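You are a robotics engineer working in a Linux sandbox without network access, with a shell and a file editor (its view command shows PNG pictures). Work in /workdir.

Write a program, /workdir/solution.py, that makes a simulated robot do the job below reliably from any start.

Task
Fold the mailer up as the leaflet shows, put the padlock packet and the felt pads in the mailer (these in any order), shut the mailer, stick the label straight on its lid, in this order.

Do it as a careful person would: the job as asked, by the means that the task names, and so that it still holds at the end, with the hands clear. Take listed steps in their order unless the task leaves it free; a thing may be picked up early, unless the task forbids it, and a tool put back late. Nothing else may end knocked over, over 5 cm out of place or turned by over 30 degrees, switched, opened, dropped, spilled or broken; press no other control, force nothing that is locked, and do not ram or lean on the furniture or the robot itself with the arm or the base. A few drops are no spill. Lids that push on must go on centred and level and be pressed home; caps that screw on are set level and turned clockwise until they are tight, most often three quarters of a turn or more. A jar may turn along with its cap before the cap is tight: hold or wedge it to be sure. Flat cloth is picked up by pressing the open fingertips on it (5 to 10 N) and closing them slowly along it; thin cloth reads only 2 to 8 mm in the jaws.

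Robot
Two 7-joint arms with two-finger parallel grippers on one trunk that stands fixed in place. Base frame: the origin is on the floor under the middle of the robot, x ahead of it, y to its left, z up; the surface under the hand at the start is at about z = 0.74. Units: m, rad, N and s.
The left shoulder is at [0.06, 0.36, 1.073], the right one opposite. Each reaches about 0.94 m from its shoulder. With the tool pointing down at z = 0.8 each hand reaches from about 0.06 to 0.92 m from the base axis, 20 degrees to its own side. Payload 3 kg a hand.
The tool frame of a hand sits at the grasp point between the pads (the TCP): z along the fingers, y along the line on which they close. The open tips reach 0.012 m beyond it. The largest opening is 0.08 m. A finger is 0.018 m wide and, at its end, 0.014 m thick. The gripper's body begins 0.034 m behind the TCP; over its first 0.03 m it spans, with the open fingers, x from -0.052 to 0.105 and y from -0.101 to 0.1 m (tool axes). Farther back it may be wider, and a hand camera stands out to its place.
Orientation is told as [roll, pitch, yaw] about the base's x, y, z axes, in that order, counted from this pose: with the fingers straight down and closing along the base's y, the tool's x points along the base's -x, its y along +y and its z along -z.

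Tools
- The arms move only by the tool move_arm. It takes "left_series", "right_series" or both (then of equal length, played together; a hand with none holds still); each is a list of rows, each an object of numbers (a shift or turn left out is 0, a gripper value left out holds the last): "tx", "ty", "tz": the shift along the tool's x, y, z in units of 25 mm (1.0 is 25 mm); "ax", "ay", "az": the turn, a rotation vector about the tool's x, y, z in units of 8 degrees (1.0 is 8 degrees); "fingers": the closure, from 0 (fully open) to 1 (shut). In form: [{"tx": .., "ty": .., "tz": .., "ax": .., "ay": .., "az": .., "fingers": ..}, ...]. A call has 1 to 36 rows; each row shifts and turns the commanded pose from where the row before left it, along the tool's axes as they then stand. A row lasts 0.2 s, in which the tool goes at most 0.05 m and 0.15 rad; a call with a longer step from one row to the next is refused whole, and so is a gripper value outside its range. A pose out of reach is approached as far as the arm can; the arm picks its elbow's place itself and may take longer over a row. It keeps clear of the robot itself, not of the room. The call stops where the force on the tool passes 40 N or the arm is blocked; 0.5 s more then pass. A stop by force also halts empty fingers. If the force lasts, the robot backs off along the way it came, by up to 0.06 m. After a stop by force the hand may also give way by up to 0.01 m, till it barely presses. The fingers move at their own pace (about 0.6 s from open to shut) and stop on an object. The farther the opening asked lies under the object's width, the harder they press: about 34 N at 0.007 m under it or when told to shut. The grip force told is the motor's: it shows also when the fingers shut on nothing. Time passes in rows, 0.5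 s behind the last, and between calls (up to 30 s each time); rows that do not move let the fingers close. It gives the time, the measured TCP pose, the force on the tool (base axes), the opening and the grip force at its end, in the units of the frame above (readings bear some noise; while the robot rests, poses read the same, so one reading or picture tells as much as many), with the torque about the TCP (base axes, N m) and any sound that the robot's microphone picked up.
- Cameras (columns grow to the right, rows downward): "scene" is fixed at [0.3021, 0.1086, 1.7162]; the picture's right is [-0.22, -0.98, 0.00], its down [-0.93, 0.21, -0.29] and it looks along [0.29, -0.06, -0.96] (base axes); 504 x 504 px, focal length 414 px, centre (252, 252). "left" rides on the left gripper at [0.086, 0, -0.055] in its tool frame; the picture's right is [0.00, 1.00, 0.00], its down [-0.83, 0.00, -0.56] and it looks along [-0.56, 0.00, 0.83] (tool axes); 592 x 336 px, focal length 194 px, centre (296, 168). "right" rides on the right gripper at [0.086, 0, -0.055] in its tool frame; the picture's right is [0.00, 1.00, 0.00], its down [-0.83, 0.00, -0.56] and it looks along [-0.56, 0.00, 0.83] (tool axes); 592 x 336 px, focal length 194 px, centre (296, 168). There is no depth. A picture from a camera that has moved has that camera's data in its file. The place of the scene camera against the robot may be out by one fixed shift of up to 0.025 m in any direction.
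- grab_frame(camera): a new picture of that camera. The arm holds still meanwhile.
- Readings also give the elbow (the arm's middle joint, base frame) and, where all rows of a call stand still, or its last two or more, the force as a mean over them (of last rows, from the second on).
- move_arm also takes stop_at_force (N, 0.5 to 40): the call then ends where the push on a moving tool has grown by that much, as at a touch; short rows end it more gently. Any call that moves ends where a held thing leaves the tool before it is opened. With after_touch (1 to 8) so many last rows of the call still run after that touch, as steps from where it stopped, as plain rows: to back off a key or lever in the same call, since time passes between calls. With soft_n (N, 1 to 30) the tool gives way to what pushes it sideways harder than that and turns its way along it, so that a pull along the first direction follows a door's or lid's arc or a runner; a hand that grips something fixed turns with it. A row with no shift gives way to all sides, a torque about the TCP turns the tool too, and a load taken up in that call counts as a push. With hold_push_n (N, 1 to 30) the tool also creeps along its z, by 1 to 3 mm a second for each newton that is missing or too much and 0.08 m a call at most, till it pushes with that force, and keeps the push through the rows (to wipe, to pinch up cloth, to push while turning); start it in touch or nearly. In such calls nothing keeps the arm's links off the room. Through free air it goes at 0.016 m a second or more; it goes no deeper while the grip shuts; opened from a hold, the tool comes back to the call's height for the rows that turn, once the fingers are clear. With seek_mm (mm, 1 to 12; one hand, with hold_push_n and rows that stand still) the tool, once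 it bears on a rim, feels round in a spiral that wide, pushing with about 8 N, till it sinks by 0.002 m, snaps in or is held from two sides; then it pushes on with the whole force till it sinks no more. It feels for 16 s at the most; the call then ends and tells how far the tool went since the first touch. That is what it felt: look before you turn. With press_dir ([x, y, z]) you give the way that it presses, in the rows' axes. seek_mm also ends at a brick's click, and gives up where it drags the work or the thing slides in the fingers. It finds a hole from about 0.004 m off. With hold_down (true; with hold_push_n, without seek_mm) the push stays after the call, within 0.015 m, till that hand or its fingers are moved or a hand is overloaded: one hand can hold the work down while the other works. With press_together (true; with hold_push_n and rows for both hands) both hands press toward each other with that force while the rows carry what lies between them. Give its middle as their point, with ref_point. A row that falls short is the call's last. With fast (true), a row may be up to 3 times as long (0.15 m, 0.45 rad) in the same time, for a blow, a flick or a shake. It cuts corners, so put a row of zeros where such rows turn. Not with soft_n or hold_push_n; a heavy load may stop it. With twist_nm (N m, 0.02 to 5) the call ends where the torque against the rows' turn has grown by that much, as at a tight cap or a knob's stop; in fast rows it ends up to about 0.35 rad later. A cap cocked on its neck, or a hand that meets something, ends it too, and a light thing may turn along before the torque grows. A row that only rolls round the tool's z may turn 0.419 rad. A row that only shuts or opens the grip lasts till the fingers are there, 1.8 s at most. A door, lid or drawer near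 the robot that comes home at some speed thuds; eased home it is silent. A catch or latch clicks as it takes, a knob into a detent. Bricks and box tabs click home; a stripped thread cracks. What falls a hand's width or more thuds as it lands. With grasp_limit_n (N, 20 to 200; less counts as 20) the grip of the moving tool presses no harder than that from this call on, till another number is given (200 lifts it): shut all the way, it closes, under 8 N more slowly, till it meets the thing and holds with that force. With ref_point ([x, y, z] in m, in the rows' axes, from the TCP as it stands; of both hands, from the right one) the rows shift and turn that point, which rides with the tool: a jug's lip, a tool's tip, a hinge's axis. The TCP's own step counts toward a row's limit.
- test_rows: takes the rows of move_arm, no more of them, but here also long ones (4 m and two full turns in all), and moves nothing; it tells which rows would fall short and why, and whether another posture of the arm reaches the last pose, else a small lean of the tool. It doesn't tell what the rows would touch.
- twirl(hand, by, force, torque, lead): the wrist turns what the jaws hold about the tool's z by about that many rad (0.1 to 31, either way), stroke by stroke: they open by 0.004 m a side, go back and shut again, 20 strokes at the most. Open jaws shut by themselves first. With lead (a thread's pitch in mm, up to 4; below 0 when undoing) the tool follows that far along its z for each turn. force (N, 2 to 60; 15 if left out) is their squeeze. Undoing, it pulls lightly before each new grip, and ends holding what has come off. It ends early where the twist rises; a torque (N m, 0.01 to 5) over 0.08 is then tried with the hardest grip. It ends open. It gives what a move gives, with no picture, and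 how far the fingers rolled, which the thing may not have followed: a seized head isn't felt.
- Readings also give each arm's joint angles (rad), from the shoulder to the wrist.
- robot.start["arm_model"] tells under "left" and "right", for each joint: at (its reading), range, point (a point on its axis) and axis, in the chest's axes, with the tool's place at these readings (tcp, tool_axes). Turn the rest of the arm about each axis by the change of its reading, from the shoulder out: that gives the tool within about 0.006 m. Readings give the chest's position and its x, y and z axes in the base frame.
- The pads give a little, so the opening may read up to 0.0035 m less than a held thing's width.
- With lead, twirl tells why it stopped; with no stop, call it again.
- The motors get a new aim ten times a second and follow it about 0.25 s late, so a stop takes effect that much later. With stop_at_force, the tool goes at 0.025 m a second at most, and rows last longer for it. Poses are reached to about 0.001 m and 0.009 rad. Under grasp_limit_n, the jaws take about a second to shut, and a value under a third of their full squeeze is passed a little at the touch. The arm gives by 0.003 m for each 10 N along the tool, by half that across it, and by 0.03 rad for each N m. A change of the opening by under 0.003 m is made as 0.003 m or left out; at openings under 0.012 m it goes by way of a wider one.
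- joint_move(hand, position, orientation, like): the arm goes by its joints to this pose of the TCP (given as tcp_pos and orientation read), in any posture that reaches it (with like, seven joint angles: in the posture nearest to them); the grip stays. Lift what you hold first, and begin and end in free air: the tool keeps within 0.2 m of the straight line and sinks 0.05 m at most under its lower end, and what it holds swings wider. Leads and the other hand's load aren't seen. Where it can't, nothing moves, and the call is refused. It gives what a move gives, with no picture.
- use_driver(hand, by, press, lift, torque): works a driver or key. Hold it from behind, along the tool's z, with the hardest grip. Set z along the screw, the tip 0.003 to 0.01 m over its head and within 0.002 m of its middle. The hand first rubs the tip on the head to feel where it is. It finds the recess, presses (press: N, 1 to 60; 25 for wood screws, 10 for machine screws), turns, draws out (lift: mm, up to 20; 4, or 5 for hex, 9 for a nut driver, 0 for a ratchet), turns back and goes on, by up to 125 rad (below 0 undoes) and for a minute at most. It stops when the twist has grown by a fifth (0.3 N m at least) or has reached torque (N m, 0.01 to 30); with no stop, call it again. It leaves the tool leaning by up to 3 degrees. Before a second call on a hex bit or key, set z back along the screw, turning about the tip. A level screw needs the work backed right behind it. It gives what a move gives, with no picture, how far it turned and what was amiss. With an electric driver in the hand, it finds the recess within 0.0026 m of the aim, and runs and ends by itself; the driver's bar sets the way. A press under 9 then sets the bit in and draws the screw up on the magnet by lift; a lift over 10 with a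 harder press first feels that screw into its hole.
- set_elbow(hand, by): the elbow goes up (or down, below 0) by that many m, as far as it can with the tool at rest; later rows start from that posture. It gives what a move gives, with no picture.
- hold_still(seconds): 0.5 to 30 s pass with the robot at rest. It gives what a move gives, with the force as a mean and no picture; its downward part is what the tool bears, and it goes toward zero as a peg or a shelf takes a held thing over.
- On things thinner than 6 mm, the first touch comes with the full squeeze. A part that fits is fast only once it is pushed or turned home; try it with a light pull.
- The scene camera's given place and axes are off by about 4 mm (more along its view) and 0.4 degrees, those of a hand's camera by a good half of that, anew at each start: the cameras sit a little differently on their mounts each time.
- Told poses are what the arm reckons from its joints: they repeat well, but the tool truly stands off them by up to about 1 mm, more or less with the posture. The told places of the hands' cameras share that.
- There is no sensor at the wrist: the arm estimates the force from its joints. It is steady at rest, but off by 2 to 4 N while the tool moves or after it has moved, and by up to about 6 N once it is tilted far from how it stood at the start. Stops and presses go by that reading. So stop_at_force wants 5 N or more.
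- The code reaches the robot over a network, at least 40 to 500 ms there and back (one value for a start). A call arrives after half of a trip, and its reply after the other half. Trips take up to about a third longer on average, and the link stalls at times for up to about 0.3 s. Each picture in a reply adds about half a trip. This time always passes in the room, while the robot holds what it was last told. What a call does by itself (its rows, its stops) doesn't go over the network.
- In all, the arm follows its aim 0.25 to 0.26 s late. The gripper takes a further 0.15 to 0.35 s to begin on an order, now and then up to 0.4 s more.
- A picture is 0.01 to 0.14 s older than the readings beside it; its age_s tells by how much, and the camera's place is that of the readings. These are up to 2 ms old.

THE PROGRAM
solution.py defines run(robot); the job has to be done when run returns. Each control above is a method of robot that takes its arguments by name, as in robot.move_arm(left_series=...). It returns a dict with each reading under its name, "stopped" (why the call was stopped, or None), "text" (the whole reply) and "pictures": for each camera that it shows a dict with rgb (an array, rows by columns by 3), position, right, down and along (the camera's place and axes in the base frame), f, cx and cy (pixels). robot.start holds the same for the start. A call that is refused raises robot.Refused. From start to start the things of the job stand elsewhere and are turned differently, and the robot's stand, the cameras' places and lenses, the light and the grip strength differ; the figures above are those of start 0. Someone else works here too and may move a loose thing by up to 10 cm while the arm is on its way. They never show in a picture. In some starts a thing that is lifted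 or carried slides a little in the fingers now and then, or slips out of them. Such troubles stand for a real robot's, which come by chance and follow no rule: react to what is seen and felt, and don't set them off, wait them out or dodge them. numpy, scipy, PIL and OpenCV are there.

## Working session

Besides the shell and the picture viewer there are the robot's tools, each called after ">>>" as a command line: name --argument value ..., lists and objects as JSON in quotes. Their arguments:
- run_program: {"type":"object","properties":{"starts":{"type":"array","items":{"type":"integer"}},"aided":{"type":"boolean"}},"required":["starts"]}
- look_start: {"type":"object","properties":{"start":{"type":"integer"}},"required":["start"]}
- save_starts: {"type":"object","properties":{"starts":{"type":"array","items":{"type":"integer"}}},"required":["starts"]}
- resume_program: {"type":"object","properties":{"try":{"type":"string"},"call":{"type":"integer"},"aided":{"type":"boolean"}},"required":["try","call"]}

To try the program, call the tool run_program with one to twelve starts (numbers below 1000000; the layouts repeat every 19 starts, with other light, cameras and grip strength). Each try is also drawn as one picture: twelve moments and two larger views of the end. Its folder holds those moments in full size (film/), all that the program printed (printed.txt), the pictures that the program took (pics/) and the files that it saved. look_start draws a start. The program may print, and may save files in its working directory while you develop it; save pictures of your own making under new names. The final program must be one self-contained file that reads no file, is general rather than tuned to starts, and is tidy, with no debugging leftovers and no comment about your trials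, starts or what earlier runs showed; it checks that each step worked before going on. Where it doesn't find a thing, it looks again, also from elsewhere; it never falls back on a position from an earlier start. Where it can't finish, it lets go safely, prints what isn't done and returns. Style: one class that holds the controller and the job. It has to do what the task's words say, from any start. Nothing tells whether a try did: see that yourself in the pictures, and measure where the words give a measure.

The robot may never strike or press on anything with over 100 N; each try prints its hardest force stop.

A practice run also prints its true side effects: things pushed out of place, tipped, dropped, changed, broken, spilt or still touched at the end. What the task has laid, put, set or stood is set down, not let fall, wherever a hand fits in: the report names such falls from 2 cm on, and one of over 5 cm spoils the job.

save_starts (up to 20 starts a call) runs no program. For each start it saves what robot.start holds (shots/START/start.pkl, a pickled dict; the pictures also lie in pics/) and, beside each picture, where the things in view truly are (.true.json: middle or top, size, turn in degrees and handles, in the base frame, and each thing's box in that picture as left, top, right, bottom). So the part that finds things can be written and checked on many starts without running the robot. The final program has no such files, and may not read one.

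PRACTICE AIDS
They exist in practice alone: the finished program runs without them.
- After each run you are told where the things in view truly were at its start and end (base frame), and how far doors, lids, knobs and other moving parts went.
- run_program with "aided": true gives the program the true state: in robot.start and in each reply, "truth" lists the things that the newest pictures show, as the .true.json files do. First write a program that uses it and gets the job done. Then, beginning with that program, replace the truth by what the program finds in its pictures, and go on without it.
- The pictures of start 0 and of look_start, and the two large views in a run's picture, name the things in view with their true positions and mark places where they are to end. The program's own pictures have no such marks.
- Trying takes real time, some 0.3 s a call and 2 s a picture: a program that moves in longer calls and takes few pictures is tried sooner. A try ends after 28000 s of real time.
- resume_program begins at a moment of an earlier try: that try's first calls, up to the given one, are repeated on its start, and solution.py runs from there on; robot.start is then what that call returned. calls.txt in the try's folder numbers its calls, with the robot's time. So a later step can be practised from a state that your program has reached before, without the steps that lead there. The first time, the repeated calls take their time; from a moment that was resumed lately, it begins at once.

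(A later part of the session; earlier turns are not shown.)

```bash
cd /workdir && wc -l job.py dev.py solution.py && cat solution.py && sed -n 1,420p job.py
```

```text
  783 job.py
  169 dev.py
   12 solution.py
  964 total
import sys; sys.path.insert(0,'/workdir')
from dev import *
def run(robot):
    c=Dev(robot); c.quiet=True
    def f():
        c.survey(); c.log('edge',c.edge)
        c.slide_to_edge()
        c.fold_walls()
        if c.true_folds()['back wall']<60: return
        c.fold_sides()
        c.snap()
    guarded(c,f)
"""Fold a roll-end mailer, pack it, shut it and label it.

Lengths are in mm and angles in degrees, in the bench frame: u to the robot's right, v away from it,
w up from the table. A place is (u, v, yaw). A hand's pose is (u, v, w, azimuth, pitch, roll): the
azimuth is where its camera sits, a positive pitch leans the hand toward the camera.
Moves are written for the right hand; side -1 mirrors them for the left.
"""
import re

import cv2
import numpy as np
from scipy.ndimage import map_coordinates
from scipy.optimize import least_squares, minimize
from scipy.spatial.transform import Rotation

LEFT, RIGHT = -1, 1
HAND = {LEFT: 'left', RIGHT: 'right'}
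TO_BENCH = np.array([[0., -1, 0], [1, 0, 0], [0, 0, 1]])
TABLE = np.array([0, 0, 0.74])
TIP = 12.4
OPEN, SHUT = 80., 0.
ELBOW_UP = (0., 0., 0.3, 2.4, 0.1, 0.9, 0.2)
ELBOW_IN = (-0.5, -0.8, 1.1, 2.7, 0.85, 1., -0.1)
ELBOW_OUT = (-1.3, 0.9, 1.85, 2.6, -1., 1.2, 1.3)


def cos(a):
    return np.cos(np.radians(a))


def sin(a):
    return np.sin(np.radians(a))


def turn(axis, angle):
    return cv2.Rodrigues(np.radians(angle) * np.asarray(axis, float))[0]


def axes(pose):
    """The tool's axes, as columns."""
    return Rotation.from_euler('ZYX', pose[3:6], degrees=True).as_matrix() * [1, -1, -1]


def pose_at(point, azimuth, pitch=0., roll=0., spot=(0, 0, 0)):
    """The pose that brings a spot of the tool to a point."""
    pose = np.array([*point, azimuth, pitch, roll], float)
    pose[:3] -= axes(pose) @ spot
    return pose


def shifted(pose, u=0., v=0., w=0.):
    return pose + np.array([u, v, w, 0, 0, 0])


def swung(pose, point, axis, angle):
    """A pose turned about an axis through a point."""
    spin = turn(axis, angle)
    angles = Rotation.from_matrix(spin @ axes(pose) * [1, -1, -1]).as_euler('ZYX', degrees=True)
    angles[0] += 360 * np.round((pose[3] - angles[0]) / 360)
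    return np.r_[point + spin @ (pose[:3] - point), angles]


def placed(pose, place, side=RIGHT):
    """A pose given in a place's frame (mirrored for the left side), in the bench frame."""
    u, v, w, azimuth, pitch, roll = pose
    if side == LEFT:
        u, azimuth, roll = -u, -180 - azimuth, -roll
    c, s = cos(place[2]), sin(place[2])
    return np.array([place[0] + c * u - s * v, place[1] + s * u + c * v, w, azimuth + place[2], pitch, roll])


def blank_panels():
    """name: (parent, point on the crease, crease axis, outline) of the flat blank."""
    def both(half):
        return half + [(-u, v) for u, v in half[::-1]]

    panels = {
        'base': (None, (0, 59), (-1, 0), both([(98.3, -59), (98.3, 59)])),
        'front wall': ('base', (0, -59), (-1, 0), both([(95, -121.7), (95, -59)])),
        'back wall': ('base', (0, 59), (1, 0), both([(95, 59), (95, 121.9)])),
        'lid': ('back wall', (0, 121.9), (1, 0), both([(87.2, 121.9), (87.2, 236.6)])),
        'tuck flap': ('lid', (0, 236.6), (1, 0),
                      both([(82.5, 236.6), (82.5, 271.5), (79.5, 282.5), (71.5, 290.5), (60.5, 293.5)])),
    }
    ear = [(95, 62.5), (145, 63), (149, 66.5), (149, 104), (124, 118.5), (95, 120)]
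    wing = [(87.2, 124), (103, 129), (117, 139), (131, 156), (141, 175), (141, 212), (87.2, 230)]
    for side, name in HAND.items():
        for part, parent, outline in (
                ('front ear', 'front wall', [(u, -v) for u, v in ear]),
                ('back ear', 'back wall', ear),
                ('lid wing', 'lid', wing),
                ('outer wall', 'base', [(98.3, -60.5), (161.2, -60.5), (161.2, 60.5), (98.3, 60.5)]),
                ('wall top', name + ' outer wall', [(161.2, -56.5), (168.1, -56.5), (168.1, 56.5), (161.2, 56.5)]),
                ('inner wall', name + ' wall top', [(168.1, -56.5), (229, -53), (229, 53), (168.1, 56.5)])):
            panels[f'{name} {part}'] = (parent, (side * outline[0][0], 0), (0, -side),
                                        [(side * u, v) for u, v in outline])
    return panels


PANELS = blank_panels()
SLABS = {name: np.array([(*corner, w) for corner in panel[3] for w in (0, 3)]) for name, panel in PANELS.items()}
RIMS = {name: np.array([(*point, w) for a, b in zip(panel[3], np.roll(panel[3], 1, axis=0)) for w in (0, 3)
                        for point in np.linspace(a, b, int(np.linalg.norm(a - b) / 5) + 1, endpoint=False)])
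        for name, panel in PANELS.items()}
HOLD = pose_at((64, -59, 53), 0, 20)
ABOVE_CORNER = pose_at((210, 80, 230), 45, -15)


def panel_frames(place, folds):
    """name: (rotation, shift) that carry the flat blank's points to the bench frame."""
    frames, table = {}, (turn((0, 0, 1), place[2]), np.array([place[0], place[1], 0.]))
    for name, (parent, point, axis, _) in PANELS.items():
        outer, shift = frames.get(parent, table)
        fold, point = turn((*axis, 0), folds.get(name, 0.)), np.array([*point, 1.5])
        frames[name] = outer @ fold, shift + outer @ (point - fold @ point)
    return frames


def relative_pose(pose, place):
    c, s = cos(place[2]), sin(place[2])
    u, v = pose[:2] - place[:2]
    return np.array([c * u + s * v, c * v - s * u, pose[2], pose[3] - place[2], *pose[4:]])


# ---- pictures

def bench(point):
    return TO_BENCH @ (np.asarray(point) - TABLE) * 1000


def project(picture, points):
    """Column and row of bench points."""
    local = (points - bench(picture['position'])) @ TO_BENCH @ np.c_[picture['right'], picture['down'], picture['along']]
    return picture['f'] * local[..., :2] / np.maximum(local[..., 2:], 10) + (picture['cx'] - 0.5, picture['cy'] - 0.5)


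def on_level(picture, height):
    """The (u, v) that each pixel sees at a height."""
    rows, columns = np.indices(picture['rgb'].shape[:2]) + 0.5
    rays = np.dstack([(columns - picture['cx']) / picture['f'], (rows - picture['cy']) / picture['f'], np.ones(rows.shape)])
    rays = rays @ np.array([picture['right'], picture['down'], picture['along']]) @ TO_BENCH.T
    eye = bench(picture['position'])
    return eye[:2] + rays[..., :2] * (height - eye[2]) / np.minimum(rays[..., 2:], -1e-3)


def tints(picture):
    """Per pixel: red over blue and green over both, as logarithms counted from the grey table, and brightness."""
    red, green, blue = np.log(np.moveaxis(picture['rgb'], 2, 0).astype(np.float32) + 4)
    warm = cv2.GaussianBlur(red - blue, (0, 0), 0.7)
    counts, levels = np.histogram(warm, np.arange(-0.3, 0.43, 0.02))
    grey = abs(warm - levels[np.convolve(counts, (1, 2, 3, 2, 1), 'same').argmax()]) < 0.06
    layers = warm, cv2.GaussianBlur(green - (red + blue) / 2, (0, 0), 0.7), green
    return [layer - np.median(layer[grey]) for layer in layers]


def top_view(layer, picture, height, us, vs):
    """A layer of a picture on a level grid, rows along v; nan where the picture does not reach."""
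    grid = project(picture, np.dstack(np.broadcast_arrays(us, vs[:, None], height))).astype(np.float32)
    return cv2.remap(layer.astype(np.float32), grid, None, cv2.INTER_LINEAR, borderValue=np.nan)


def dark_thing(picture, side, height, edge):
    """Points that outline the order board (left) or the label feeder (right)."""
    warm, _, light = tints(picture)
    solid = ((light < -0.55) & (warm < 0.2)) | (warm < -0.4) | (warm > 1.2)
    us, vs = side * np.arange(100, 560, 3.), np.arange(edge + 30, 850, 3.)
    found = np.uint8((top_view(solid, picture, 0, us, vs) > 0.5) & (top_view(solid, picture, height, us, vs) > 0.5))
    found = cv2.morphologyEx(found, cv2.MORPH_OPEN, np.ones((3, 3)))
    blobs = cv2.findContours(cv2.morphologyEx(found, cv2.MORPH_CLOSE, np.ones((7, 7))), cv2.RETR_EXTERNAL, cv2.CHAIN_APPROX_NONE)[0]
    points = np.concatenate([blob[:, 0] for blob in blobs if cv2.contourArea(blob) > 200] + [np.zeros((0, 2), int)])
    return np.c_[us[points[:, 0]], vs[points[:, 1]]]


def table_edge(pictures):
    """The v where the grey top begins."""
    levels = np.arange(150, 451, 2.)
    votes = np.zeros(len(levels))
    for picture in pictures:
        warm, _, light = tints(picture)
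        top = top_view((abs(warm) < 0.17) & (light > -0.8), picture, 0, np.arange(-450, 451, 4.), levels)
        for k in range(1, 5):
            votes[k:-k] += np.nansum(top[2 * k:] - top[:-2 * k], axis=1)
    return levels[votes.argmax()]


def card_evidence(picture, edge):
    """Per pixel: 1 for brown card, -1 for grey table, 0 for anything else and beyond the table."""
    warm, green, light = tints(picture)
    evidence = np.clip((warm - 0.23) / 0.15, -1, 1)
    evidence[(warm > 0.85) | (warm < -0.15) | (abs(green) > 0.13) | ((light < -0.7) & (evidence < 0))] = 0
    evidence[on_level(picture, 0)[..., 1] < edge + 6] = 0
    return evidence


def silhouette(picture, place, folds):
    mask = np.zeros(picture['rgb'].shape[:2], np.uint8)
    for name, (rotation, shift) in panel_frames(place, folds).items():
        corners = project(picture, SLABS[name] @ rotation.T + shift)
        cv2.fillConvexPoly(mask, cv2.convexHull(np.int32(corners * 16)), 1, shift=4)
    return mask


def remounted(picture, error):
    """The picture with its camera shifted and turned along its own axes."""
    frame = np.c_[picture['right'], picture['down'], picture['along']]
    return {**picture, 'position': picture['position'] + frame @ error[:3] / 1000,
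            **dict(zip(('right', 'down', 'along'), (frame @ turn(error[3:], 1)).T))}


def cover_card(pictures, place, folds, free=(), reach=0.):
    """The place and folds whose silhouette covers the card seen best, and the share of it that is card."""
    def masks(guess):
        return [silhouette(picture, guess[:3], {**folds, **dict(zip(free, guess[3:]))}) for picture in pictures]

    def misfit(guess):
        return -sum(cv2.sumElems(cv2.copyTo(picture['card'], mask))[0] for picture, mask in zip(pictures, masks(guess)))

    best = np.r_[place, [folds[name] for name in free]].astype(float)
    if reach:
        steps = np.arange(-reach, reach + 1, 50.)
        best = min((best + np.r_[u, v, yaw, np.zeros(len(free))] for u in steps for v in steps for yaw in (-24, 0, 24)), key=misfit)
    for size in (16., 6.):
        simplex = best + np.r_[[np.zeros(len(best))], size * np.diag([1, 1, 0.4] + [0.7] * len(free))]
        best = minimize(misfit, best, method='Nelder-Mead', options={'initial_simplex': simplex, 'xatol': 0.1 * size, 'fatol': 1e9}).x
    inside = np.concatenate([picture['card'][mask > 0] for picture, mask in zip(pictures, masks(best))])
    return best[:3], {**folds, **dict(zip(free, best[3:]))}, (inside > 0).sum() / max((inside != 0).sum(), 2000)


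def trace_card(pictures, place, folds, free=(), trim=False):
    """Draw the mailer's outline onto the edges seen: its place, its folds and, if asked, each camera's mount error."""
    def unpack(guess):
        errors = guess[3 + len(free):].reshape(-1, 6) * (2.5, 2.5, 5, 0.25, 0.25, 0.25)
        return (place + guess[:3] * (20, 20, 5), {**folds, **{name: folds[name] + 10 * x for name, x in zip(free, guess[3:])}},
                dict(zip(HAND, errors)))

    def outlines(guess):
        *shape, errors = unpack(guess)
        rims = np.concatenate([RIMS[name] @ rotation.T + shift for name, (rotation, shift) in panel_frames(*shape).items()])
        views = [remounted(picture, errors[picture['side']]) if trim else picture for picture in pictures]
        return [(view, project(view, rims).T[::-1]) for view in views]

    def misfit(guess):
        return np.concatenate([guess / 2] + [map_coordinates(seen, pixels[:, used], order=1, mode='nearest')
                                             for (_, pixels), (seen, used) in zip(outlines(guess), marks)])

    guess = np.zeros(3 + len(free) + 12 * trim)
    for blur in (5., 3., 2., 1.2):
        marks, near = [], np.ones((int(4 * blur) + 1,) * 2)
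        for view, pixels in outlines(guess):
            card = view['card']
            border = ((cv2.erode(silhouette(view, *unpack(guess)[:2]), None) == 0) & (cv2.blur(abs(card), near.shape) > 0.6)
                      & (cv2.dilate(card, near) > 0.9) & (cv2.erode(card, near) < -0.9))
            marks.append((cv2.GaussianBlur(card, (0, 0), blur), map_coordinates(border, pixels, order=0)))
        guess = least_squares(misfit, guess, loss='cauchy', f_scale=0.4, max_nfev=12).x
    return unpack(guess)


class Trouble(Exception):
    """A step did not work."""


class Packer:
    TO_FRONT = [pose_at((170, -20, 110), 15, -5), pose_at((120, -85, 70), 50, -12)]

    def __init__(self, robot):
        self.robot = robot
        self.reply = robot.start
        self.aim = {side: np.array([0, 0, 0, -90., 0, 0]) for side in HAND}
        for side in HAND:
            self.aim[side] = self.measured(side)
        self.told = dict(self.aim)
        self.box = None
        self.folds = {}
        self.loose = set()
        self.edge = 0.
        self.around = {}
        self.mount = {side: np.zeros(6) for side in HAND}

    # ---- motion

    def measured(self, side):
        name = HAND[side]
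        tool = TO_BENCH @ Rotation.from_euler('xyz', self.reply[name + '_orientation']).as_matrix() * [-1, 1, -1]
        angles = Rotation.from_matrix(tool * [1, -1, -1]).as_euler('ZYX', degrees=True)
        angles[0] += 360 * np.round((self.aim[side][3] - angles[0]) / 360)
        return np.r_[TO_BENCH @ (self.reply[name + '_tcp_pos'] - TABLE) * 1000, angles]

    def force(self, side):
        return TO_BENCH @ self.reply[HAND[side] + '_ft_force']

    def gap(self, side):
        return self.reply[HAND[side] + '_finger_gap'] * 1000

    def play(self, goals, step, options):
        """Send the rows to a list of goals {side: (pose, opening)}; tells how many goals were reached."""
        stations, now = [], dict(self.told)
        for index, goal in enumerate(goals):
            changes = {side: pose - now[side] for side, (pose, _) in goal.items()}
            count = int(np.ceil(max(max(np.linalg.norm(change[:3]) / step, np.linalg.norm(change[3:]) / 7.5, 1)
                                    for change in changes.values())))
            stations += [(index, {side: (now[side] + changes[side] * k / count, goal[side][1]) for side in goal})
                         for k in range(1, count + 1)]
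            now = {side: pose for side, (pose, _) in goal.items()}
        for first in range(0, len(stations), 36):
            series = {HAND[side] + '_series': [] for side in now}
            for _, station in stations[first:first + 36]:
                for side, (pose, opening) in station.items():
                    tool = axes(self.told[side])
                    shift = tool.T @ (pose - self.told[side])[:3] / 25
                    spin = Rotation.from_matrix(tool.T @ axes(pose)).as_rotvec(degrees=True) / 8
                    row = dict(zip(('tx', 'ty', 'tz', 'ax', 'ay', 'az'), map(float, (*shift, *spin))))
                    if opening is not None:
                        row['fingers'] = float(1 - opening / OPEN)
                    series[HAND[side] + '_series'].append(row)
                    self.told[side] = pose
            self.reply = self.robot.move_arm(**series, **options)
            short = re.search(r'out of reach.*?row (\d+)', self.reply['text'])
            if short or self.reply['stopped']:
                for side in HAND if 'limit' in str(self.reply['stopped']) else now:
                    self.told[side] = self.measured(side)
                row = short or re.search(r'row (\d+)', self.reply['stopped'])
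                index = stations[min(first + (int(row[1]) if row else 36), len(stations)) - 1][0]
                return index + bool(short)
        return len(goals)

    def goals(self, paths, wait):
        """Paths {side: [pose or (pose, opening), ...]} as a list of goals; the hands' aims become their ends."""
        goals = [{} for _ in range(max(map(len, paths.values())) + round(wait / 0.2))]
        for side, path in paths.items():
            opening = None
            for index, goal in enumerate(goals):
                item = path[min(index, len(path) - 1)]
                goal[side] = self.aim[side], opening = item if isinstance(item, tuple) else (item, opening)
        return goals

    def move(self, paths, step=35., wait=0., **options):
        """Lead the hands through their paths, going on after a jolt."""
        goals = self.goals(paths, wait)
        for _ in range(4):
            strayed = {side: (self.aim[side], None) for side in HAND
                       if side not in paths and not np.allclose(self.told[side], self.aim[side])}
            if strayed:
                self.play([strayed], 5., {})
            goals = goals[self.play(goals, step, options):]
            if not goals:
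                return
        raise Trouble('the arm is held up')

    def push(self, side, path, step=35., wait=0.):
        """Follow a path in the mailer's frame; if the hand is stopped, go back the way it came."""
        way = [self.aim[side]] + self.on_box(side, path)
        done = self.play(self.goals({side: way[1:]}, wait), step, {})
        if done < len(path):
            self.move({side: way[done::-1]})
        return done >= len(path)

    def on_box(self, side, path):
        """A path written for the right hand in the mailer's frame, as that side's path in the bench frame."""
        return [(placed(item[0], self.box, side), item[1]) if isinstance(item, tuple) else placed(item, self.box, side)
                for item in path]

    def work(self, side, path, **options):
        return self.move({side: self.on_box(side, path)}, **options)

    def both(self, path, **options):
        self.move({side: self.on_box(side, path) for side in HAND}, **options)

    def rest(self, seconds):
        self.reply = self.robot.hold_still(seconds=seconds)

    def press(self, side, point, azimuth, pitch, force=19., card=3., hover=40.):
        """Press both open fingertips on flat card at a point of the mailer."""
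        touch = pose_at((*point, card - 1.2), azimuth, pitch, spot=(9 * np.sign(pitch), 0, TIP))
        self.work(side, [(shifted(touch, w=hover), OPEN), shifted(touch, w=5)])
        self.work(side, [shifted(touch, w=-0.3 * force)], step=3.)

    def lift(self, side, height):
        pose = self.aim[side].copy()
        self.move({side: [shifted(pose, w=4), shifted(pose, w=9), shifted(pose, w=height - pose[2])]})

    def swing(self, side, pose, posture=ELBOW_UP, place=None):
        """Go by the joints to a pose in free air, with the arm near a posture."""
        like = [*posture[:6], posture[6] - np.radians(pose[3] + 90)]
        pose = placed(np.array(pose, float), self.box if place is None else place, side)
        tool = TO_BENCH.T @ axes(pose) * [-1, 1, -1]
        self.reply = self.robot.joint_move(hand=HAND[side], position=list(TO_BENCH.T @ pose[:3] / 1000 + TABLE),
                                           orientation=list(Rotation.from_matrix(tool).as_euler('xyz')), like=like)
        self.aim[side] = self.told[side] = pose

    def release(self, side, opening=50.):
        """Open the fingers and draw back along them."""
        pose = self.aim[side]
        self.move({side: [(pose, opening)] * 4 + [shifted(pose, *(-60 * axes(pose)[:, 2]))]})

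    def drag(self, side, goal, gain=1.):
        """Slide the mailer, which the hand holds, to a place."""
        grip = relative_pose(self.aim[side], self.box)
        self.move({side: [placed(grip, self.box + (goal - self.box) * gain * k / 8) for k in range(1, 9)]}, step=6.)
        self.box = goal

    # ---- looking

    def picture(self, side):
        picture = remounted(self.robot.grab_frame(camera=HAND[side])['pictures'][HAND[side]], self.mount[side])
        return {**picture, 'side': side, 'card': card_evidence(picture, self.edge)}

    def survey(self):
        """Find the table's edge, the blank and what stands around it, and trim the cameras on the blank."""
        for attempt in range(4):
            for side in HAND:
                self.swing(side, (200, 470 + 30 * attempt, 440, -90, -15, 0), place=(0, 0, 0))
            high = [self.picture(side) for side in HAND]
            self.edge = table_edge(high)
            for picture in high:
                picture['card'] = card_evidence(picture, self.edge)
            place, _, share = cover_card(high, (0, self.edge + 150, 0), {}, reach=100)
            if share < 0.75:
                continue
            for side in HAND:
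                self.swing(side, ABOVE_CORNER, ELBOW_OUT, place)
```

```bash
cd /workdir && sed -n 420,900p job.py
```

```text
                self.swing(side, ABOVE_CORNER, ELBOW_OUT, place)
            near = [self.picture(side) for side in HAND]
            self.box = cover_card(near, place, {})[0]
            if np.all(abs(self.box - place) < (12, 12, 2)):
                break
        else:
            raise Trouble('the blank is not found')
        self.box, _, self.mount = trace_card(high + near, self.box, {}, trim=True)
        high = [remounted(picture, self.mount[picture['side']]) for picture in high]
        self.edge = table_edge(high)
        self.around = {side: dark_thing(picture, side, height, self.edge) for side, picture, height in zip(HAND, high, (14, 72))}

    def look(self, *sides, held=False):
        """Find the mailer and its loose folds again; tells how far it is from where it was expected."""
        pictures = [self.picture(side) for side in sides]
        coarse = [name for name in ('base', 'back wall', 'lid') if name in self.loose]
        place, folds, share = cover_card(pictures, self.box, self.folds, coarse)
        if share < 0.7 and not held:
            place, folds, share = cover_card(pictures, self.box, self.folds, coarse, reach=100)
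        place, self.folds, _ = trace_card(pictures, place, folds, sorted(self.loose))
        if held:
            place[1:] = self.box[1:]
        moved = np.linalg.norm((place - self.box) * (1, 1, 2))
        self.box = place
        return moved

    def expect(self, folds, loose=True):
        """Note what folds should be by now; loose ones are measured at each look."""
        self.folds.update(folds)
        self.loose = self.loose | set(folds) if loose else self.loose - set(folds)

    def free_place(self, wish, rows, needs):
        """The place near a wish, at one of the given v, where the areas needed are clear of board and feeder.

        needs: {side: [(u as far as, v from, v to), ...]} in the mailer's frame.
        """
        def cost(place):
            clear = 25.
            for side, areas in needs.items():
                u, v = (self.around[side] - place).T
                for extent, front, back in areas:
                    clear = np.min(np.max([side * u - extent, front - v, v - back], axis=0), initial=clear)
            return np.linalg.norm(np.subtract(place, wish)) - 8 * clear
        return np.array([*min(((u, v) for u in range(-160, 161, 10) for v in rows), key=cost), 0.])

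    # ---- walls

    def slide_to_edge(self):
        """Push the blank by the corners behind its side walls until it lies square and its front wall overhangs."""
        flat = [(232, -60, 60), (150, -122, 122), (142, 122, 235)]
        goal = self.free_place((40, self.edge), [self.edge + 97], {LEFT: flat, RIGHT: flat + [(190, 60, 130)]})
        corner = pose_at((158.8, 68, 0.6), 40, -23, spot=(-9, 0, TIP))
        for _ in range(5):
            self.both([(ABOVE_CORNER, SHUT)])
            if self.look(LEFT, RIGHT) > 25:
                continue
            if np.all(abs(self.box - goal) < (15, 6, 2)):
                return
            self.both([shifted(corner, 8, 8, 110), shifted(corner, 8, 8, 8)])
            self.both([shifted(corner, 8, 8), corner], step=4.)
            self.move({side: [placed(corner, self.box + (goal - self.box) * k / 6, side) for k in range(1, 7)] for side in HAND},
                      step=8.)
            self.box = goal
            self.both([shifted(corner, 4, 4, 6), shifted(corner, 4, 4, 110)])
        raise Trouble('the blank does not come to the edge of the table')

    def crease_walls(self):
        """Bend the creases of front and back wall so far that a finger fits under the front wall and under the lid."""
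        self.move({LEFT: self.on_box(LEFT, [pose_at((220, 0, 230), 10)]), RIGHT: self.on_box(RIGHT, [pose_at((70, 50, 150), 90, 10)])})
        self.press(RIGHT, (42, 28), 90, 28)
        place = self.box
        if self.look(LEFT) < 8:
            self.box = (place + self.box) / 2
            self.work(LEFT, self.TO_FRONT)
            self.bend_front_crease()
            self.lift(RIGHT, 30)
            self.press(RIGHT, (45, 95), 90, 28, hover=6.)
            self.bend_back_crease()
            self.expect({'base': 27., 'front wall': 38., 'back wall': 27.})
            self.work(LEFT, [pose_at((80, -105, 170), 80, -15)])
        self.lift(RIGHT, 40)
        self.move({LEFT: self.on_box(LEFT, [pose_at((170, -20, 240), 30), ABOVE_CORNER]),
                   RIGHT: self.on_box(RIGHT, [pose_at((70, 130, 150), 90, 20), ABOVE_CORNER])})
        self.look(LEFT, RIGHT)
        return self.folds.get('back wall', 0) > 17

    def fold_walls(self):
        for _ in range(3):
            self.slide_to_edge()
            if self.crease_walls():
                break
        else:
            raise Trouble('the walls do not come off the table')
        for _ in range(3):
            self.swing(LEFT, (260, 60, 260, 0, -10, 0))
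            self.swing(RIGHT, (90, 0, 220, -90, 0, 0), ELBOW_IN)
            self.tip_onto_base()
            self.expect({'base': 0.}, loose=False)
            place = self.box
            if self.look(LEFT) < 10:
                self.box = (place + self.box) / 2
                self.fold_back_wall()
            self.lift(RIGHT, 30)
            self.work(RIGHT, [pose_at((20, -60, 120), -90, 10), pose_at((150, -30, 200), -90)])
            self.swing(LEFT, (250, 20, 250, 10, 0, 0), ELBOW_OUT)
            self.swing(RIGHT, (170, 70, 260, 90, 0, 0), ELBOW_OUT)
            self.look(LEFT, RIGHT)
            if self.folds['back wall'] > 70:
                break
        else:
            raise Trouble('the back wall does not stand')
        for _ in range(4):
            self.hold_outer_wall()
            self.work(LEFT, self.TO_FRONT)
            self.fold_front_wall()
            self.move({LEFT: self.on_box(LEFT, [pose_at((90, -90, 150), 60, -10), pose_at((180, -20, 220), 20), pose_at((250, 20, 250), 10)]),
                       RIGHT: self.on_box(RIGHT, [pose_at((180, 35, 130), 90), pose_at((170, 70, 260), 90)])})
            self.look(LEFT, RIGHT)
            if self.folds['front wall'] > 88:
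                return
        raise Trouble('the front wall does not stand')

    def fold_sides(self):
        rows = np.arange(max(410, self.edge + 90), max(460, self.edge + 130), 10)
        hand = [(305, -140, 150), (200, 150, 230)]
        self.work(LEFT, [pose_at((130, -50, 190), 0)])
        self.pinch_front_wall(LEFT)
        self.drag(LEFT, self.free_place((50, 460), rows, {LEFT: [(232, -60, 60)], RIGHT: [(232, -90, 60), (145, 60, 130)]}))
        for side in (LEFT, RIGHT):
            self.swing(-side, (170, -40, 200, 0, 10, 0), ELBOW_OUT)
            if side == RIGHT:
                self.look(LEFT, RIGHT)
            self.pinch_front_wall(-side)
            if side == LEFT:
                self.release(side)
                self.work(side, [pose_at((220, -20, 200), 0, 0)])
            else:
                self.drag(LEFT, self.free_place((-50, 460), rows, {LEFT: [(105, -60, 60)], RIGHT: hand}))
            self.swing(side, (250, 0, 200, -30, 0, 0), ELBOW_OUT)
            self.look(side, held=True)
            self.fold_ears(side)
            self.raise_side_wall(side)
            if side == LEFT:
                self.release(RIGHT)
                self.move({LEFT: self.on_box(LEFT, [pose_at((230, 20, 230), 0)]), RIGHT: self.on_box(RIGHT, [pose_at((230, 40, 260), 0)])})
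                self.look(LEFT, RIGHT)
                self.pinch_flap(RIGHT)
                self.stand_lid(RIGHT)
                self.look(LEFT)
            self.roll_inner_wall(side)
            self.expect({f'{HAND[side]} {part}': 90. for part in ('front ear', 'back ear', 'outer wall', 'wall top', 'inner wall')}
                        | {'front wall': 90., 'back wall': 90.}, loose=False)
            self.work(side, [pose_at((150, -20, 200), -90)])
            if side == LEFT:
                self.release(RIGHT, OPEN)
                self.work(RIGHT, [pose_at((230, 40, 260), 0)])

    @staticmethod
    def on_wall(end, angle, radius, pitch):
        """Shut fingertips against the outside of the front (-1) or back (1) wall."""
        return pose_at((45, end * (59 + radius * cos(angle) + 1.5 * sin(angle)), 1.5 + radius * sin(angle) - 1.5 * cos(angle)),
                       90, end * pitch, spot=(-9 * end, 0, TIP))

    def bend_front_crease(self):
        def arc(angle):
            return self.on_wall(-1, angle, np.interp(angle, [-9, 10, 40], [57, 55, 50]), np.interp(angle, [-9, 30], [20, 30]))
        start = arc(-9)
        outside = self.on_wall(-1, -9, 70, 13)
        self.work(LEFT, [(shifted(outside, w=70), SHUT), outside, start]
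                  + [arc(a) for a in range(-5, 81, 5)], wait=2.)
        self.work(LEFT, [arc(a) for a in range(70, 29, -10)] + [shifted(arc(30), v=-10)])

    def bend_back_crease(self):
        """With the back wall held down, raise the base by the front wall."""
        def arc(angle):
            radius = np.interp(angle, [8, 25], [160, 146])
            return pose_at((40, 59 - radius * cos(angle), 1.5 + radius * sin(angle)), 90,
                           -np.interp(angle, [8, 40], [30, 42]), spot=(9, 0, TIP))
        self.work(LEFT, [arc(a) for a in range(8, 45, 4)])
        self.work(LEFT, [arc(a) for a in range(50, 81, 6)], wait=3.)
        self.work(LEFT, [arc(a) for a in range(74, 43, -10)] + [shifted(arc(44), v=-35)])

    def tip_onto_base(self):
        def arc(angle):
            return pose_at((10, 59 - 99 * cos(angle), 3 + 99 * sin(angle)), -90, np.interp(angle, [5, 30], [15, 0]), spot=(9, 0, TIP))
        self.work(RIGHT, [(shifted(arc(45), w=80), OPEN), arc(45)])
        self.work(RIGHT, [arc(a) for a in range(40, 4, -5)], step=6.)
        self.press(RIGHT, (10, -40), -90, 15, hover=6.)

    def fold_back_wall(self):
        """Lift the lid by the tuck flap's side, slide down behind it and press the back wall over."""
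        def hook(angle, radius=205.):
            azimuth = np.interp(angle, [40, 90], [0, 90])
            out = 1.5 + 14 * sin(angle) * cos(azimuth)
            point = (np.interp(radius, [78, 205], [45, 72]), 59 + radius * cos(angle) + out * sin(angle),
                     1.5 + radius * sin(angle) - out * cos(angle))
            pose = pose_at(point, azimuth, np.interp(angle, [40, 90], [28, 42]), spot=(-9, 0, TIP))
            return swung(pose, point, (0, 1, 0), np.interp(angle, [70, 90], [0, 12]) * (radius > 130))

        def arc(angle):
            return self.on_wall(1, angle, 78, np.interp(angle, [90, 150], [45, 28]))
        first = self.folds['back wall'] + 0.7 * self.folds.get('lid', 0) - 11
        start = hook(first)
        self.work(LEFT, [(shifted(start, u=70, w=130), SHUT), shifted(start, u=45, w=10)])
        self.expect({'lid': self.folds.get('lid', 0.)})
        if self.push(LEFT, [hook(a) for a in np.linspace(first, 90, 15)] + [hook(90, radius) for radius in range(180, 79, -25)]
                     + [arc(a) for a in (*range(90, 131, 5), *range(133, 152, 3))], wait=5.):
            self.work(LEFT, [arc(a) for a in range(140, 79, -10)] + [shifted(arc(80), v=75, w=10), shifted(arc(80), u=150, v=75, w=50)])
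            self.expect({'back wall': 80., 'lid': -15., 'left back ear': -10., 'right back ear': -10.})
        else:
            self.expect({'back wall': 50.})
        self.work(LEFT, [pose_at((290, 190, 220), 45, 10)])

    def hold_outer_wall(self):
        hold = pose_at((163, 15, 1.8), 90, 0, spot=(0, 0, TIP))
        self.work(RIGHT, [(shifted(hold, u=20, v=20, w=110), OPEN), shifted(hold, u=15, w=30), shifted(hold, w=6)])
        self.work(RIGHT, [shifted(hold, w=-6.5)], step=3.)

    def fold_front_wall(self):
        def arc(angle):
            return shifted(self.on_wall(-1, angle, np.interp(angle, [100, 140], [52, 57]), 30), u=-8)
        first = int(min(self.folds['front wall'] - 8, 70))
        self.work(LEFT, [(shifted(arc(first), v=-25, w=50), SHUT), shifted(arc(first), v=-25)])
        if self.push(LEFT, [arc(a) for a in range(first, 141, 4)]):
            self.lift(RIGHT, 40)
            if self.push(LEFT, [arc(a) for a in range(143, 168, 3)], step=3., wait=6.):
                self.expect({'front wall': 92., 'left front ear': -25., 'right front ear': -25.})
            self.work(LEFT, [arc(a) for a in range(150, 69, -10)] + [shifted(arc(70), v=-15, w=40)])
        else:
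            self.expect({'front wall': 65.})
            self.lift(RIGHT, 40)

    # ---- sides

    def pinch_front_wall(self, side):
        self.work(side, [(shifted(HOLD, u=25, w=60), 50), shifted(HOLD, u=12, w=30), HOLD, (HOLD, SHUT)], wait=1.)
        self.work(side, [shifted(HOLD, w=-1.5)])
        self.expect({'front wall': 90.})

    @staticmethod
    def on_ear(end, angle):
        """The back of the inner open finger against the outside of the front (-1) or back (1) ear."""
        along, out = np.array([cos(angle), -end * sin(angle)]), np.array([sin(angle), end * cos(angle)])
        middle = (95, 59 * end) + 38 * along + (9 * abs(out[1]) + 8.5 * abs(out[0]) + 1.5) * out
        return pose_at((*middle, 36), -90, 15 * end, spot=(0, 48.5, TIP))

    def fold_ears(self, side):
        def fork(angle):
            point = (95 + 43 * cos(angle) + 2 * sin(angle), 59 - 43 * sin(angle) + 2 * cos(angle), 34)
            return pose_at(point, -np.interp(angle, [0, 90], [0, 65]), np.interp(angle, [10, 70], [24, 10]),
                           spot=(0, -25, TIP))
        start = shifted(fork(-20), v=28)
        self.work(side, [(shifted(start, u=70, w=90), 50), shifted(start, u=35, w=15), start])
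        self.work(side, [fork(a) for a in range(-20, 101, 15)], wait=2.)
        self.work(side, [fork(75), shifted(fork(55), u=10, v=-10, w=45)])
        start = self.on_ear(1, 35)
        self.work(side, [(shifted(start, u=25, v=-25, w=40), OPEN), shifted(start, u=25, v=-15), start])
        self.work(side, [self.on_ear(1, a) for a in range(60, 166, 15)], wait=4.)
        self.work(side, [self.on_ear(1, a) for a in range(140, 79, -20)])
        start = self.on_ear(-1, -50)
        self.work(side, [shifted(self.on_ear(1, 80), v=-20, w=45), shifted(start, w=45), start])
        self.work(side, [self.on_ear(-1, a) for a in range(-40, 156, 15)], wait=4.)
        self.work(side, [self.on_ear(-1, a) for a in range(140, 79, -20)] + [shifted(self.on_ear(-1, 80), u=10, w=50)])
        self.expect({f'{HAND[side]} front ear': 87., f'{HAND[side]} back ear': 87.})

    def raise_side_wall(self, side):
        def tilted(angle):
            return swung(shifted(hold, w=1.5), placed(pose_at((98, 0, 0), 0), self.box, holder)[:3],
                         (-sin(self.box[2]), cos(self.box[2]), 0), holder * angle)

        def arc(angle):
            return pose_at((98 + 118 * cos(angle) + 1.5 * sin(angle), -35, 1.5 + 118 * sin(angle) - 1.5 * cos(angle)),
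                           0, np.interp(angle, [20, 60, 90], [25, 30, 25]), spot=(-9, 0, TIP))

        def over(angle):
            return pose_at((93 - 45 * sin(angle) + 1.5 * cos(angle), -35, 66 + 45 * cos(angle) + 1.5 * sin(angle)),
                           0, np.interp(angle, [0, 60], [25, 10]), spot=(-9, 0, TIP))
        holder, hold = -side, self.aim[-side]
        self.move({holder: [tilted(a) for a in (3, 6, 9)],
                   side: self.on_box(side, [pose_at((230, -35, 130), -45, 10), (pose_at((270, -35, 110), 0, 25), SHUT)])})
        self.work(side, [shifted(arc(18), u=40), arc(18), arc(27)])
        self.move({holder: [tilted(a) for a in (6, 3, 0)] + [hold],
                   side: self.on_box(side, [arc(a) for a in (32, 37, 42, 47)])})
        self.work(side, [arc(a) for a in range(55, 91, 7)] + [over(a) for a in range(10, 101, 10)], wait=3.)
        self.work(side, [over(a) for a in range(80, 19, -20)] + [shifted(over(20), u=50, w=20)])
        self.expect({f'{HAND[side]} {part}': angle for part, angle in (('outer wall', 48.), ('wall top', 28.), ('inner wall', 38.))})

    def roll_inner_wall(self, side):
        def fingers(inner, height, opening, roll=0.):
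            return pose_at((inner, -8, height), -90, 0, roll, spot=(0, opening / 2, TIP)), opening
        self.work(side, [fingers(175, 135, OPEN), fingers(150, 100, OPEN)])
        self.work(side, [fingers(110, 100, OPEN), fingers(80, 92, OPEN), fingers(58, 78, OPEN)], step=10.)
        self.work(side, [fingers(48, 64, OPEN), fingers(46, 55, 70), fingers(48, 45, 56), fingers(52, 35, 50),
                         fingers(60, 26, 42)], step=5.)
        for opening in (10.2, 9.4, 11., 8.6):
            self.work(side, [fingers(75, 26, 28, 6), fingers(90.5, 26, opening, 6)], step=5., wait=0.8)
            self.work(side, [fingers(90.5, 10.5, opening, 6)], step=2.5)
            clicked = 'click' in self.reply['text']
            self.work(side, [fingers(84, 12, 24, 6)], step=5., wait=0.4)
            if clicked:
                break
            self.work(side, [fingers(80, 26, 28, 6)], step=5.)
        self.work(side, [fingers(80, 30, 30), fingers(80, 90, 30)])
        return clicked

    # ---- lid

    @staticmethod
    def on_flap(wall, lid, flap):
        """A grip on the end of the tuck flap, for given folds."""
        tool, shift = panel_frames((0, 0, 0), {'back wall': wall, 'lid': lid, 'tuck flap': flap})['tuck flap']
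        lean = turn((1, 0, 0), wall - 90 + lid + flap) @ turn((0, 1, 0), 15)
        return np.r_[tool @ (45, 275, 1.5) + shift, Rotation.from_matrix(lean).as_euler('ZYX', degrees=True)]

    def pinch_flap(self, side):
        wall, lid = self.folds['back wall'], self.folds['lid']
        grip = self.on_flap(wall, lid, 0)
        grip = swung(grip, grip[:3], (1, 0, 0), max(0, 70 - wall - lid))
        self.work(side, [(shifted(grip, u=90, w=50), OPEN), shifted(grip, *(-45 * axes(grip)[:, 2])), grip, (grip, SHUT)], wait=1.)

    def stand_lid(self, side):
        """With the flap held, bring the back wall upright and press the mailer on the table."""
        now = np.array([self.folds['back wall'], self.folds['lid'], 0])
        now[2] = max(0, 70 - now[0] - now[1]) / 2
        goal = np.array([91, -12, 8])
        self.work(side, [self.on_flap(*(now + (goal - now) * k / 6)) for k in range(1, 7)] + [shifted(self.on_flap(*goal), w=-2.5)], step=8.)
        self.expect({'back wall': 91., 'lid': -12., 'tuck flap': 8.})

    def fold_wing(self, side, lid):
        def arc(angle):
            along, out = np.array([cos(angle), sin(angle)]), np.array([sin(angle), -cos(angle)])
            u, depth = (87.2, 0) + 42 * along + (9 * abs(out[1]) + 8.5 * abs(out[0]) + 1.5) * out
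            point = (u, 59 - 70 * sin(lid) - depth * cos(lid), 64.4 + 70 * cos(lid) - depth * sin(lid))
            return pose_at(point, -90, 0, -10, spot=(0, 48.5, TIP))
        start = arc(-12)
        self.work(side, [(shifted(start, u=45, v=-40, w=60), OPEN), shifted(start, u=35), start])
        self.work(side, [arc(a) for a in range(5, 156, 15)], wait=4.)
        self.work(side, [arc(a) for a in range(140, 79, -20)] + [shifted(arc(80), u=50, w=30)])

    def press_side_wall(self, side):
        touch = pose_at((100, 0, 65.5), 0, 42, spot=(0, 0, TIP))
        self.work(side, [(shifted(touch, u=70, w=70), 60), shifted(touch, u=15, w=20), shifted(touch, w=4)])
        self.work(side, [shifted(touch, w=-3.5)], step=2.)

    def fold_tuck_flap(self, side, lid):
        self.work(side, [self.on_flap(lid + (-40 - lid) * a / 96, a) for a in range(8, 97, 8)], wait=3.)
        self.work(side, [self.on_flap(-40 + (96 - a) / 4, a) for a in range(86, 55, -10)])
        self.release(side)

    def shut_lid(self, side):
        def push(lid, flap, pitch):
            tool, shift = panel_frames((0, 0, 0), {'back wall': 90, 'lid': lid, 'tuck flap': flap})['tuck flap']
            return pose_at(tool @ (10, 268, 0) + shift, -90, pitch, spot=(-9, 0, TIP))
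        start = push(-45, 55, -20)
        self.work(side, [(shifted(start, u=70, v=-60, w=80), SHUT), shifted(start, v=15, w=60), shifted(start, v=15)])
        self.work(side, [push(lid, np.interp(lid, [0, 50], [58, 78]), np.interp(lid, [-30, 10, 50], [-20, 0, 20]))
                         for lid in range(-40, 51, 5)])
        self.work(side, [push(53, 88, 26), push(55, 100, 32), push(56, 110, 35)], step=5.)
        self.work(side, [push(60, 110, 35), push(65, 109, 35), push(70, 106, 35), push(74, 103, 35)], step=5.)
        self.work(side, [shifted(push(74, 103, 35), v=-12, w=4), pose_at((10, -75, 150), -90, 10)])
        top = pose_at((10, -40, 66), -90, 0, spot=(0, 0, TIP))
        self.work(side, [(shifted(top, w=70), 60), shifted(top, w=40)])
        self.work(side, [shifted(top, w=-5)], step=4., wait=2.)
        self.lift(side, 150)
```

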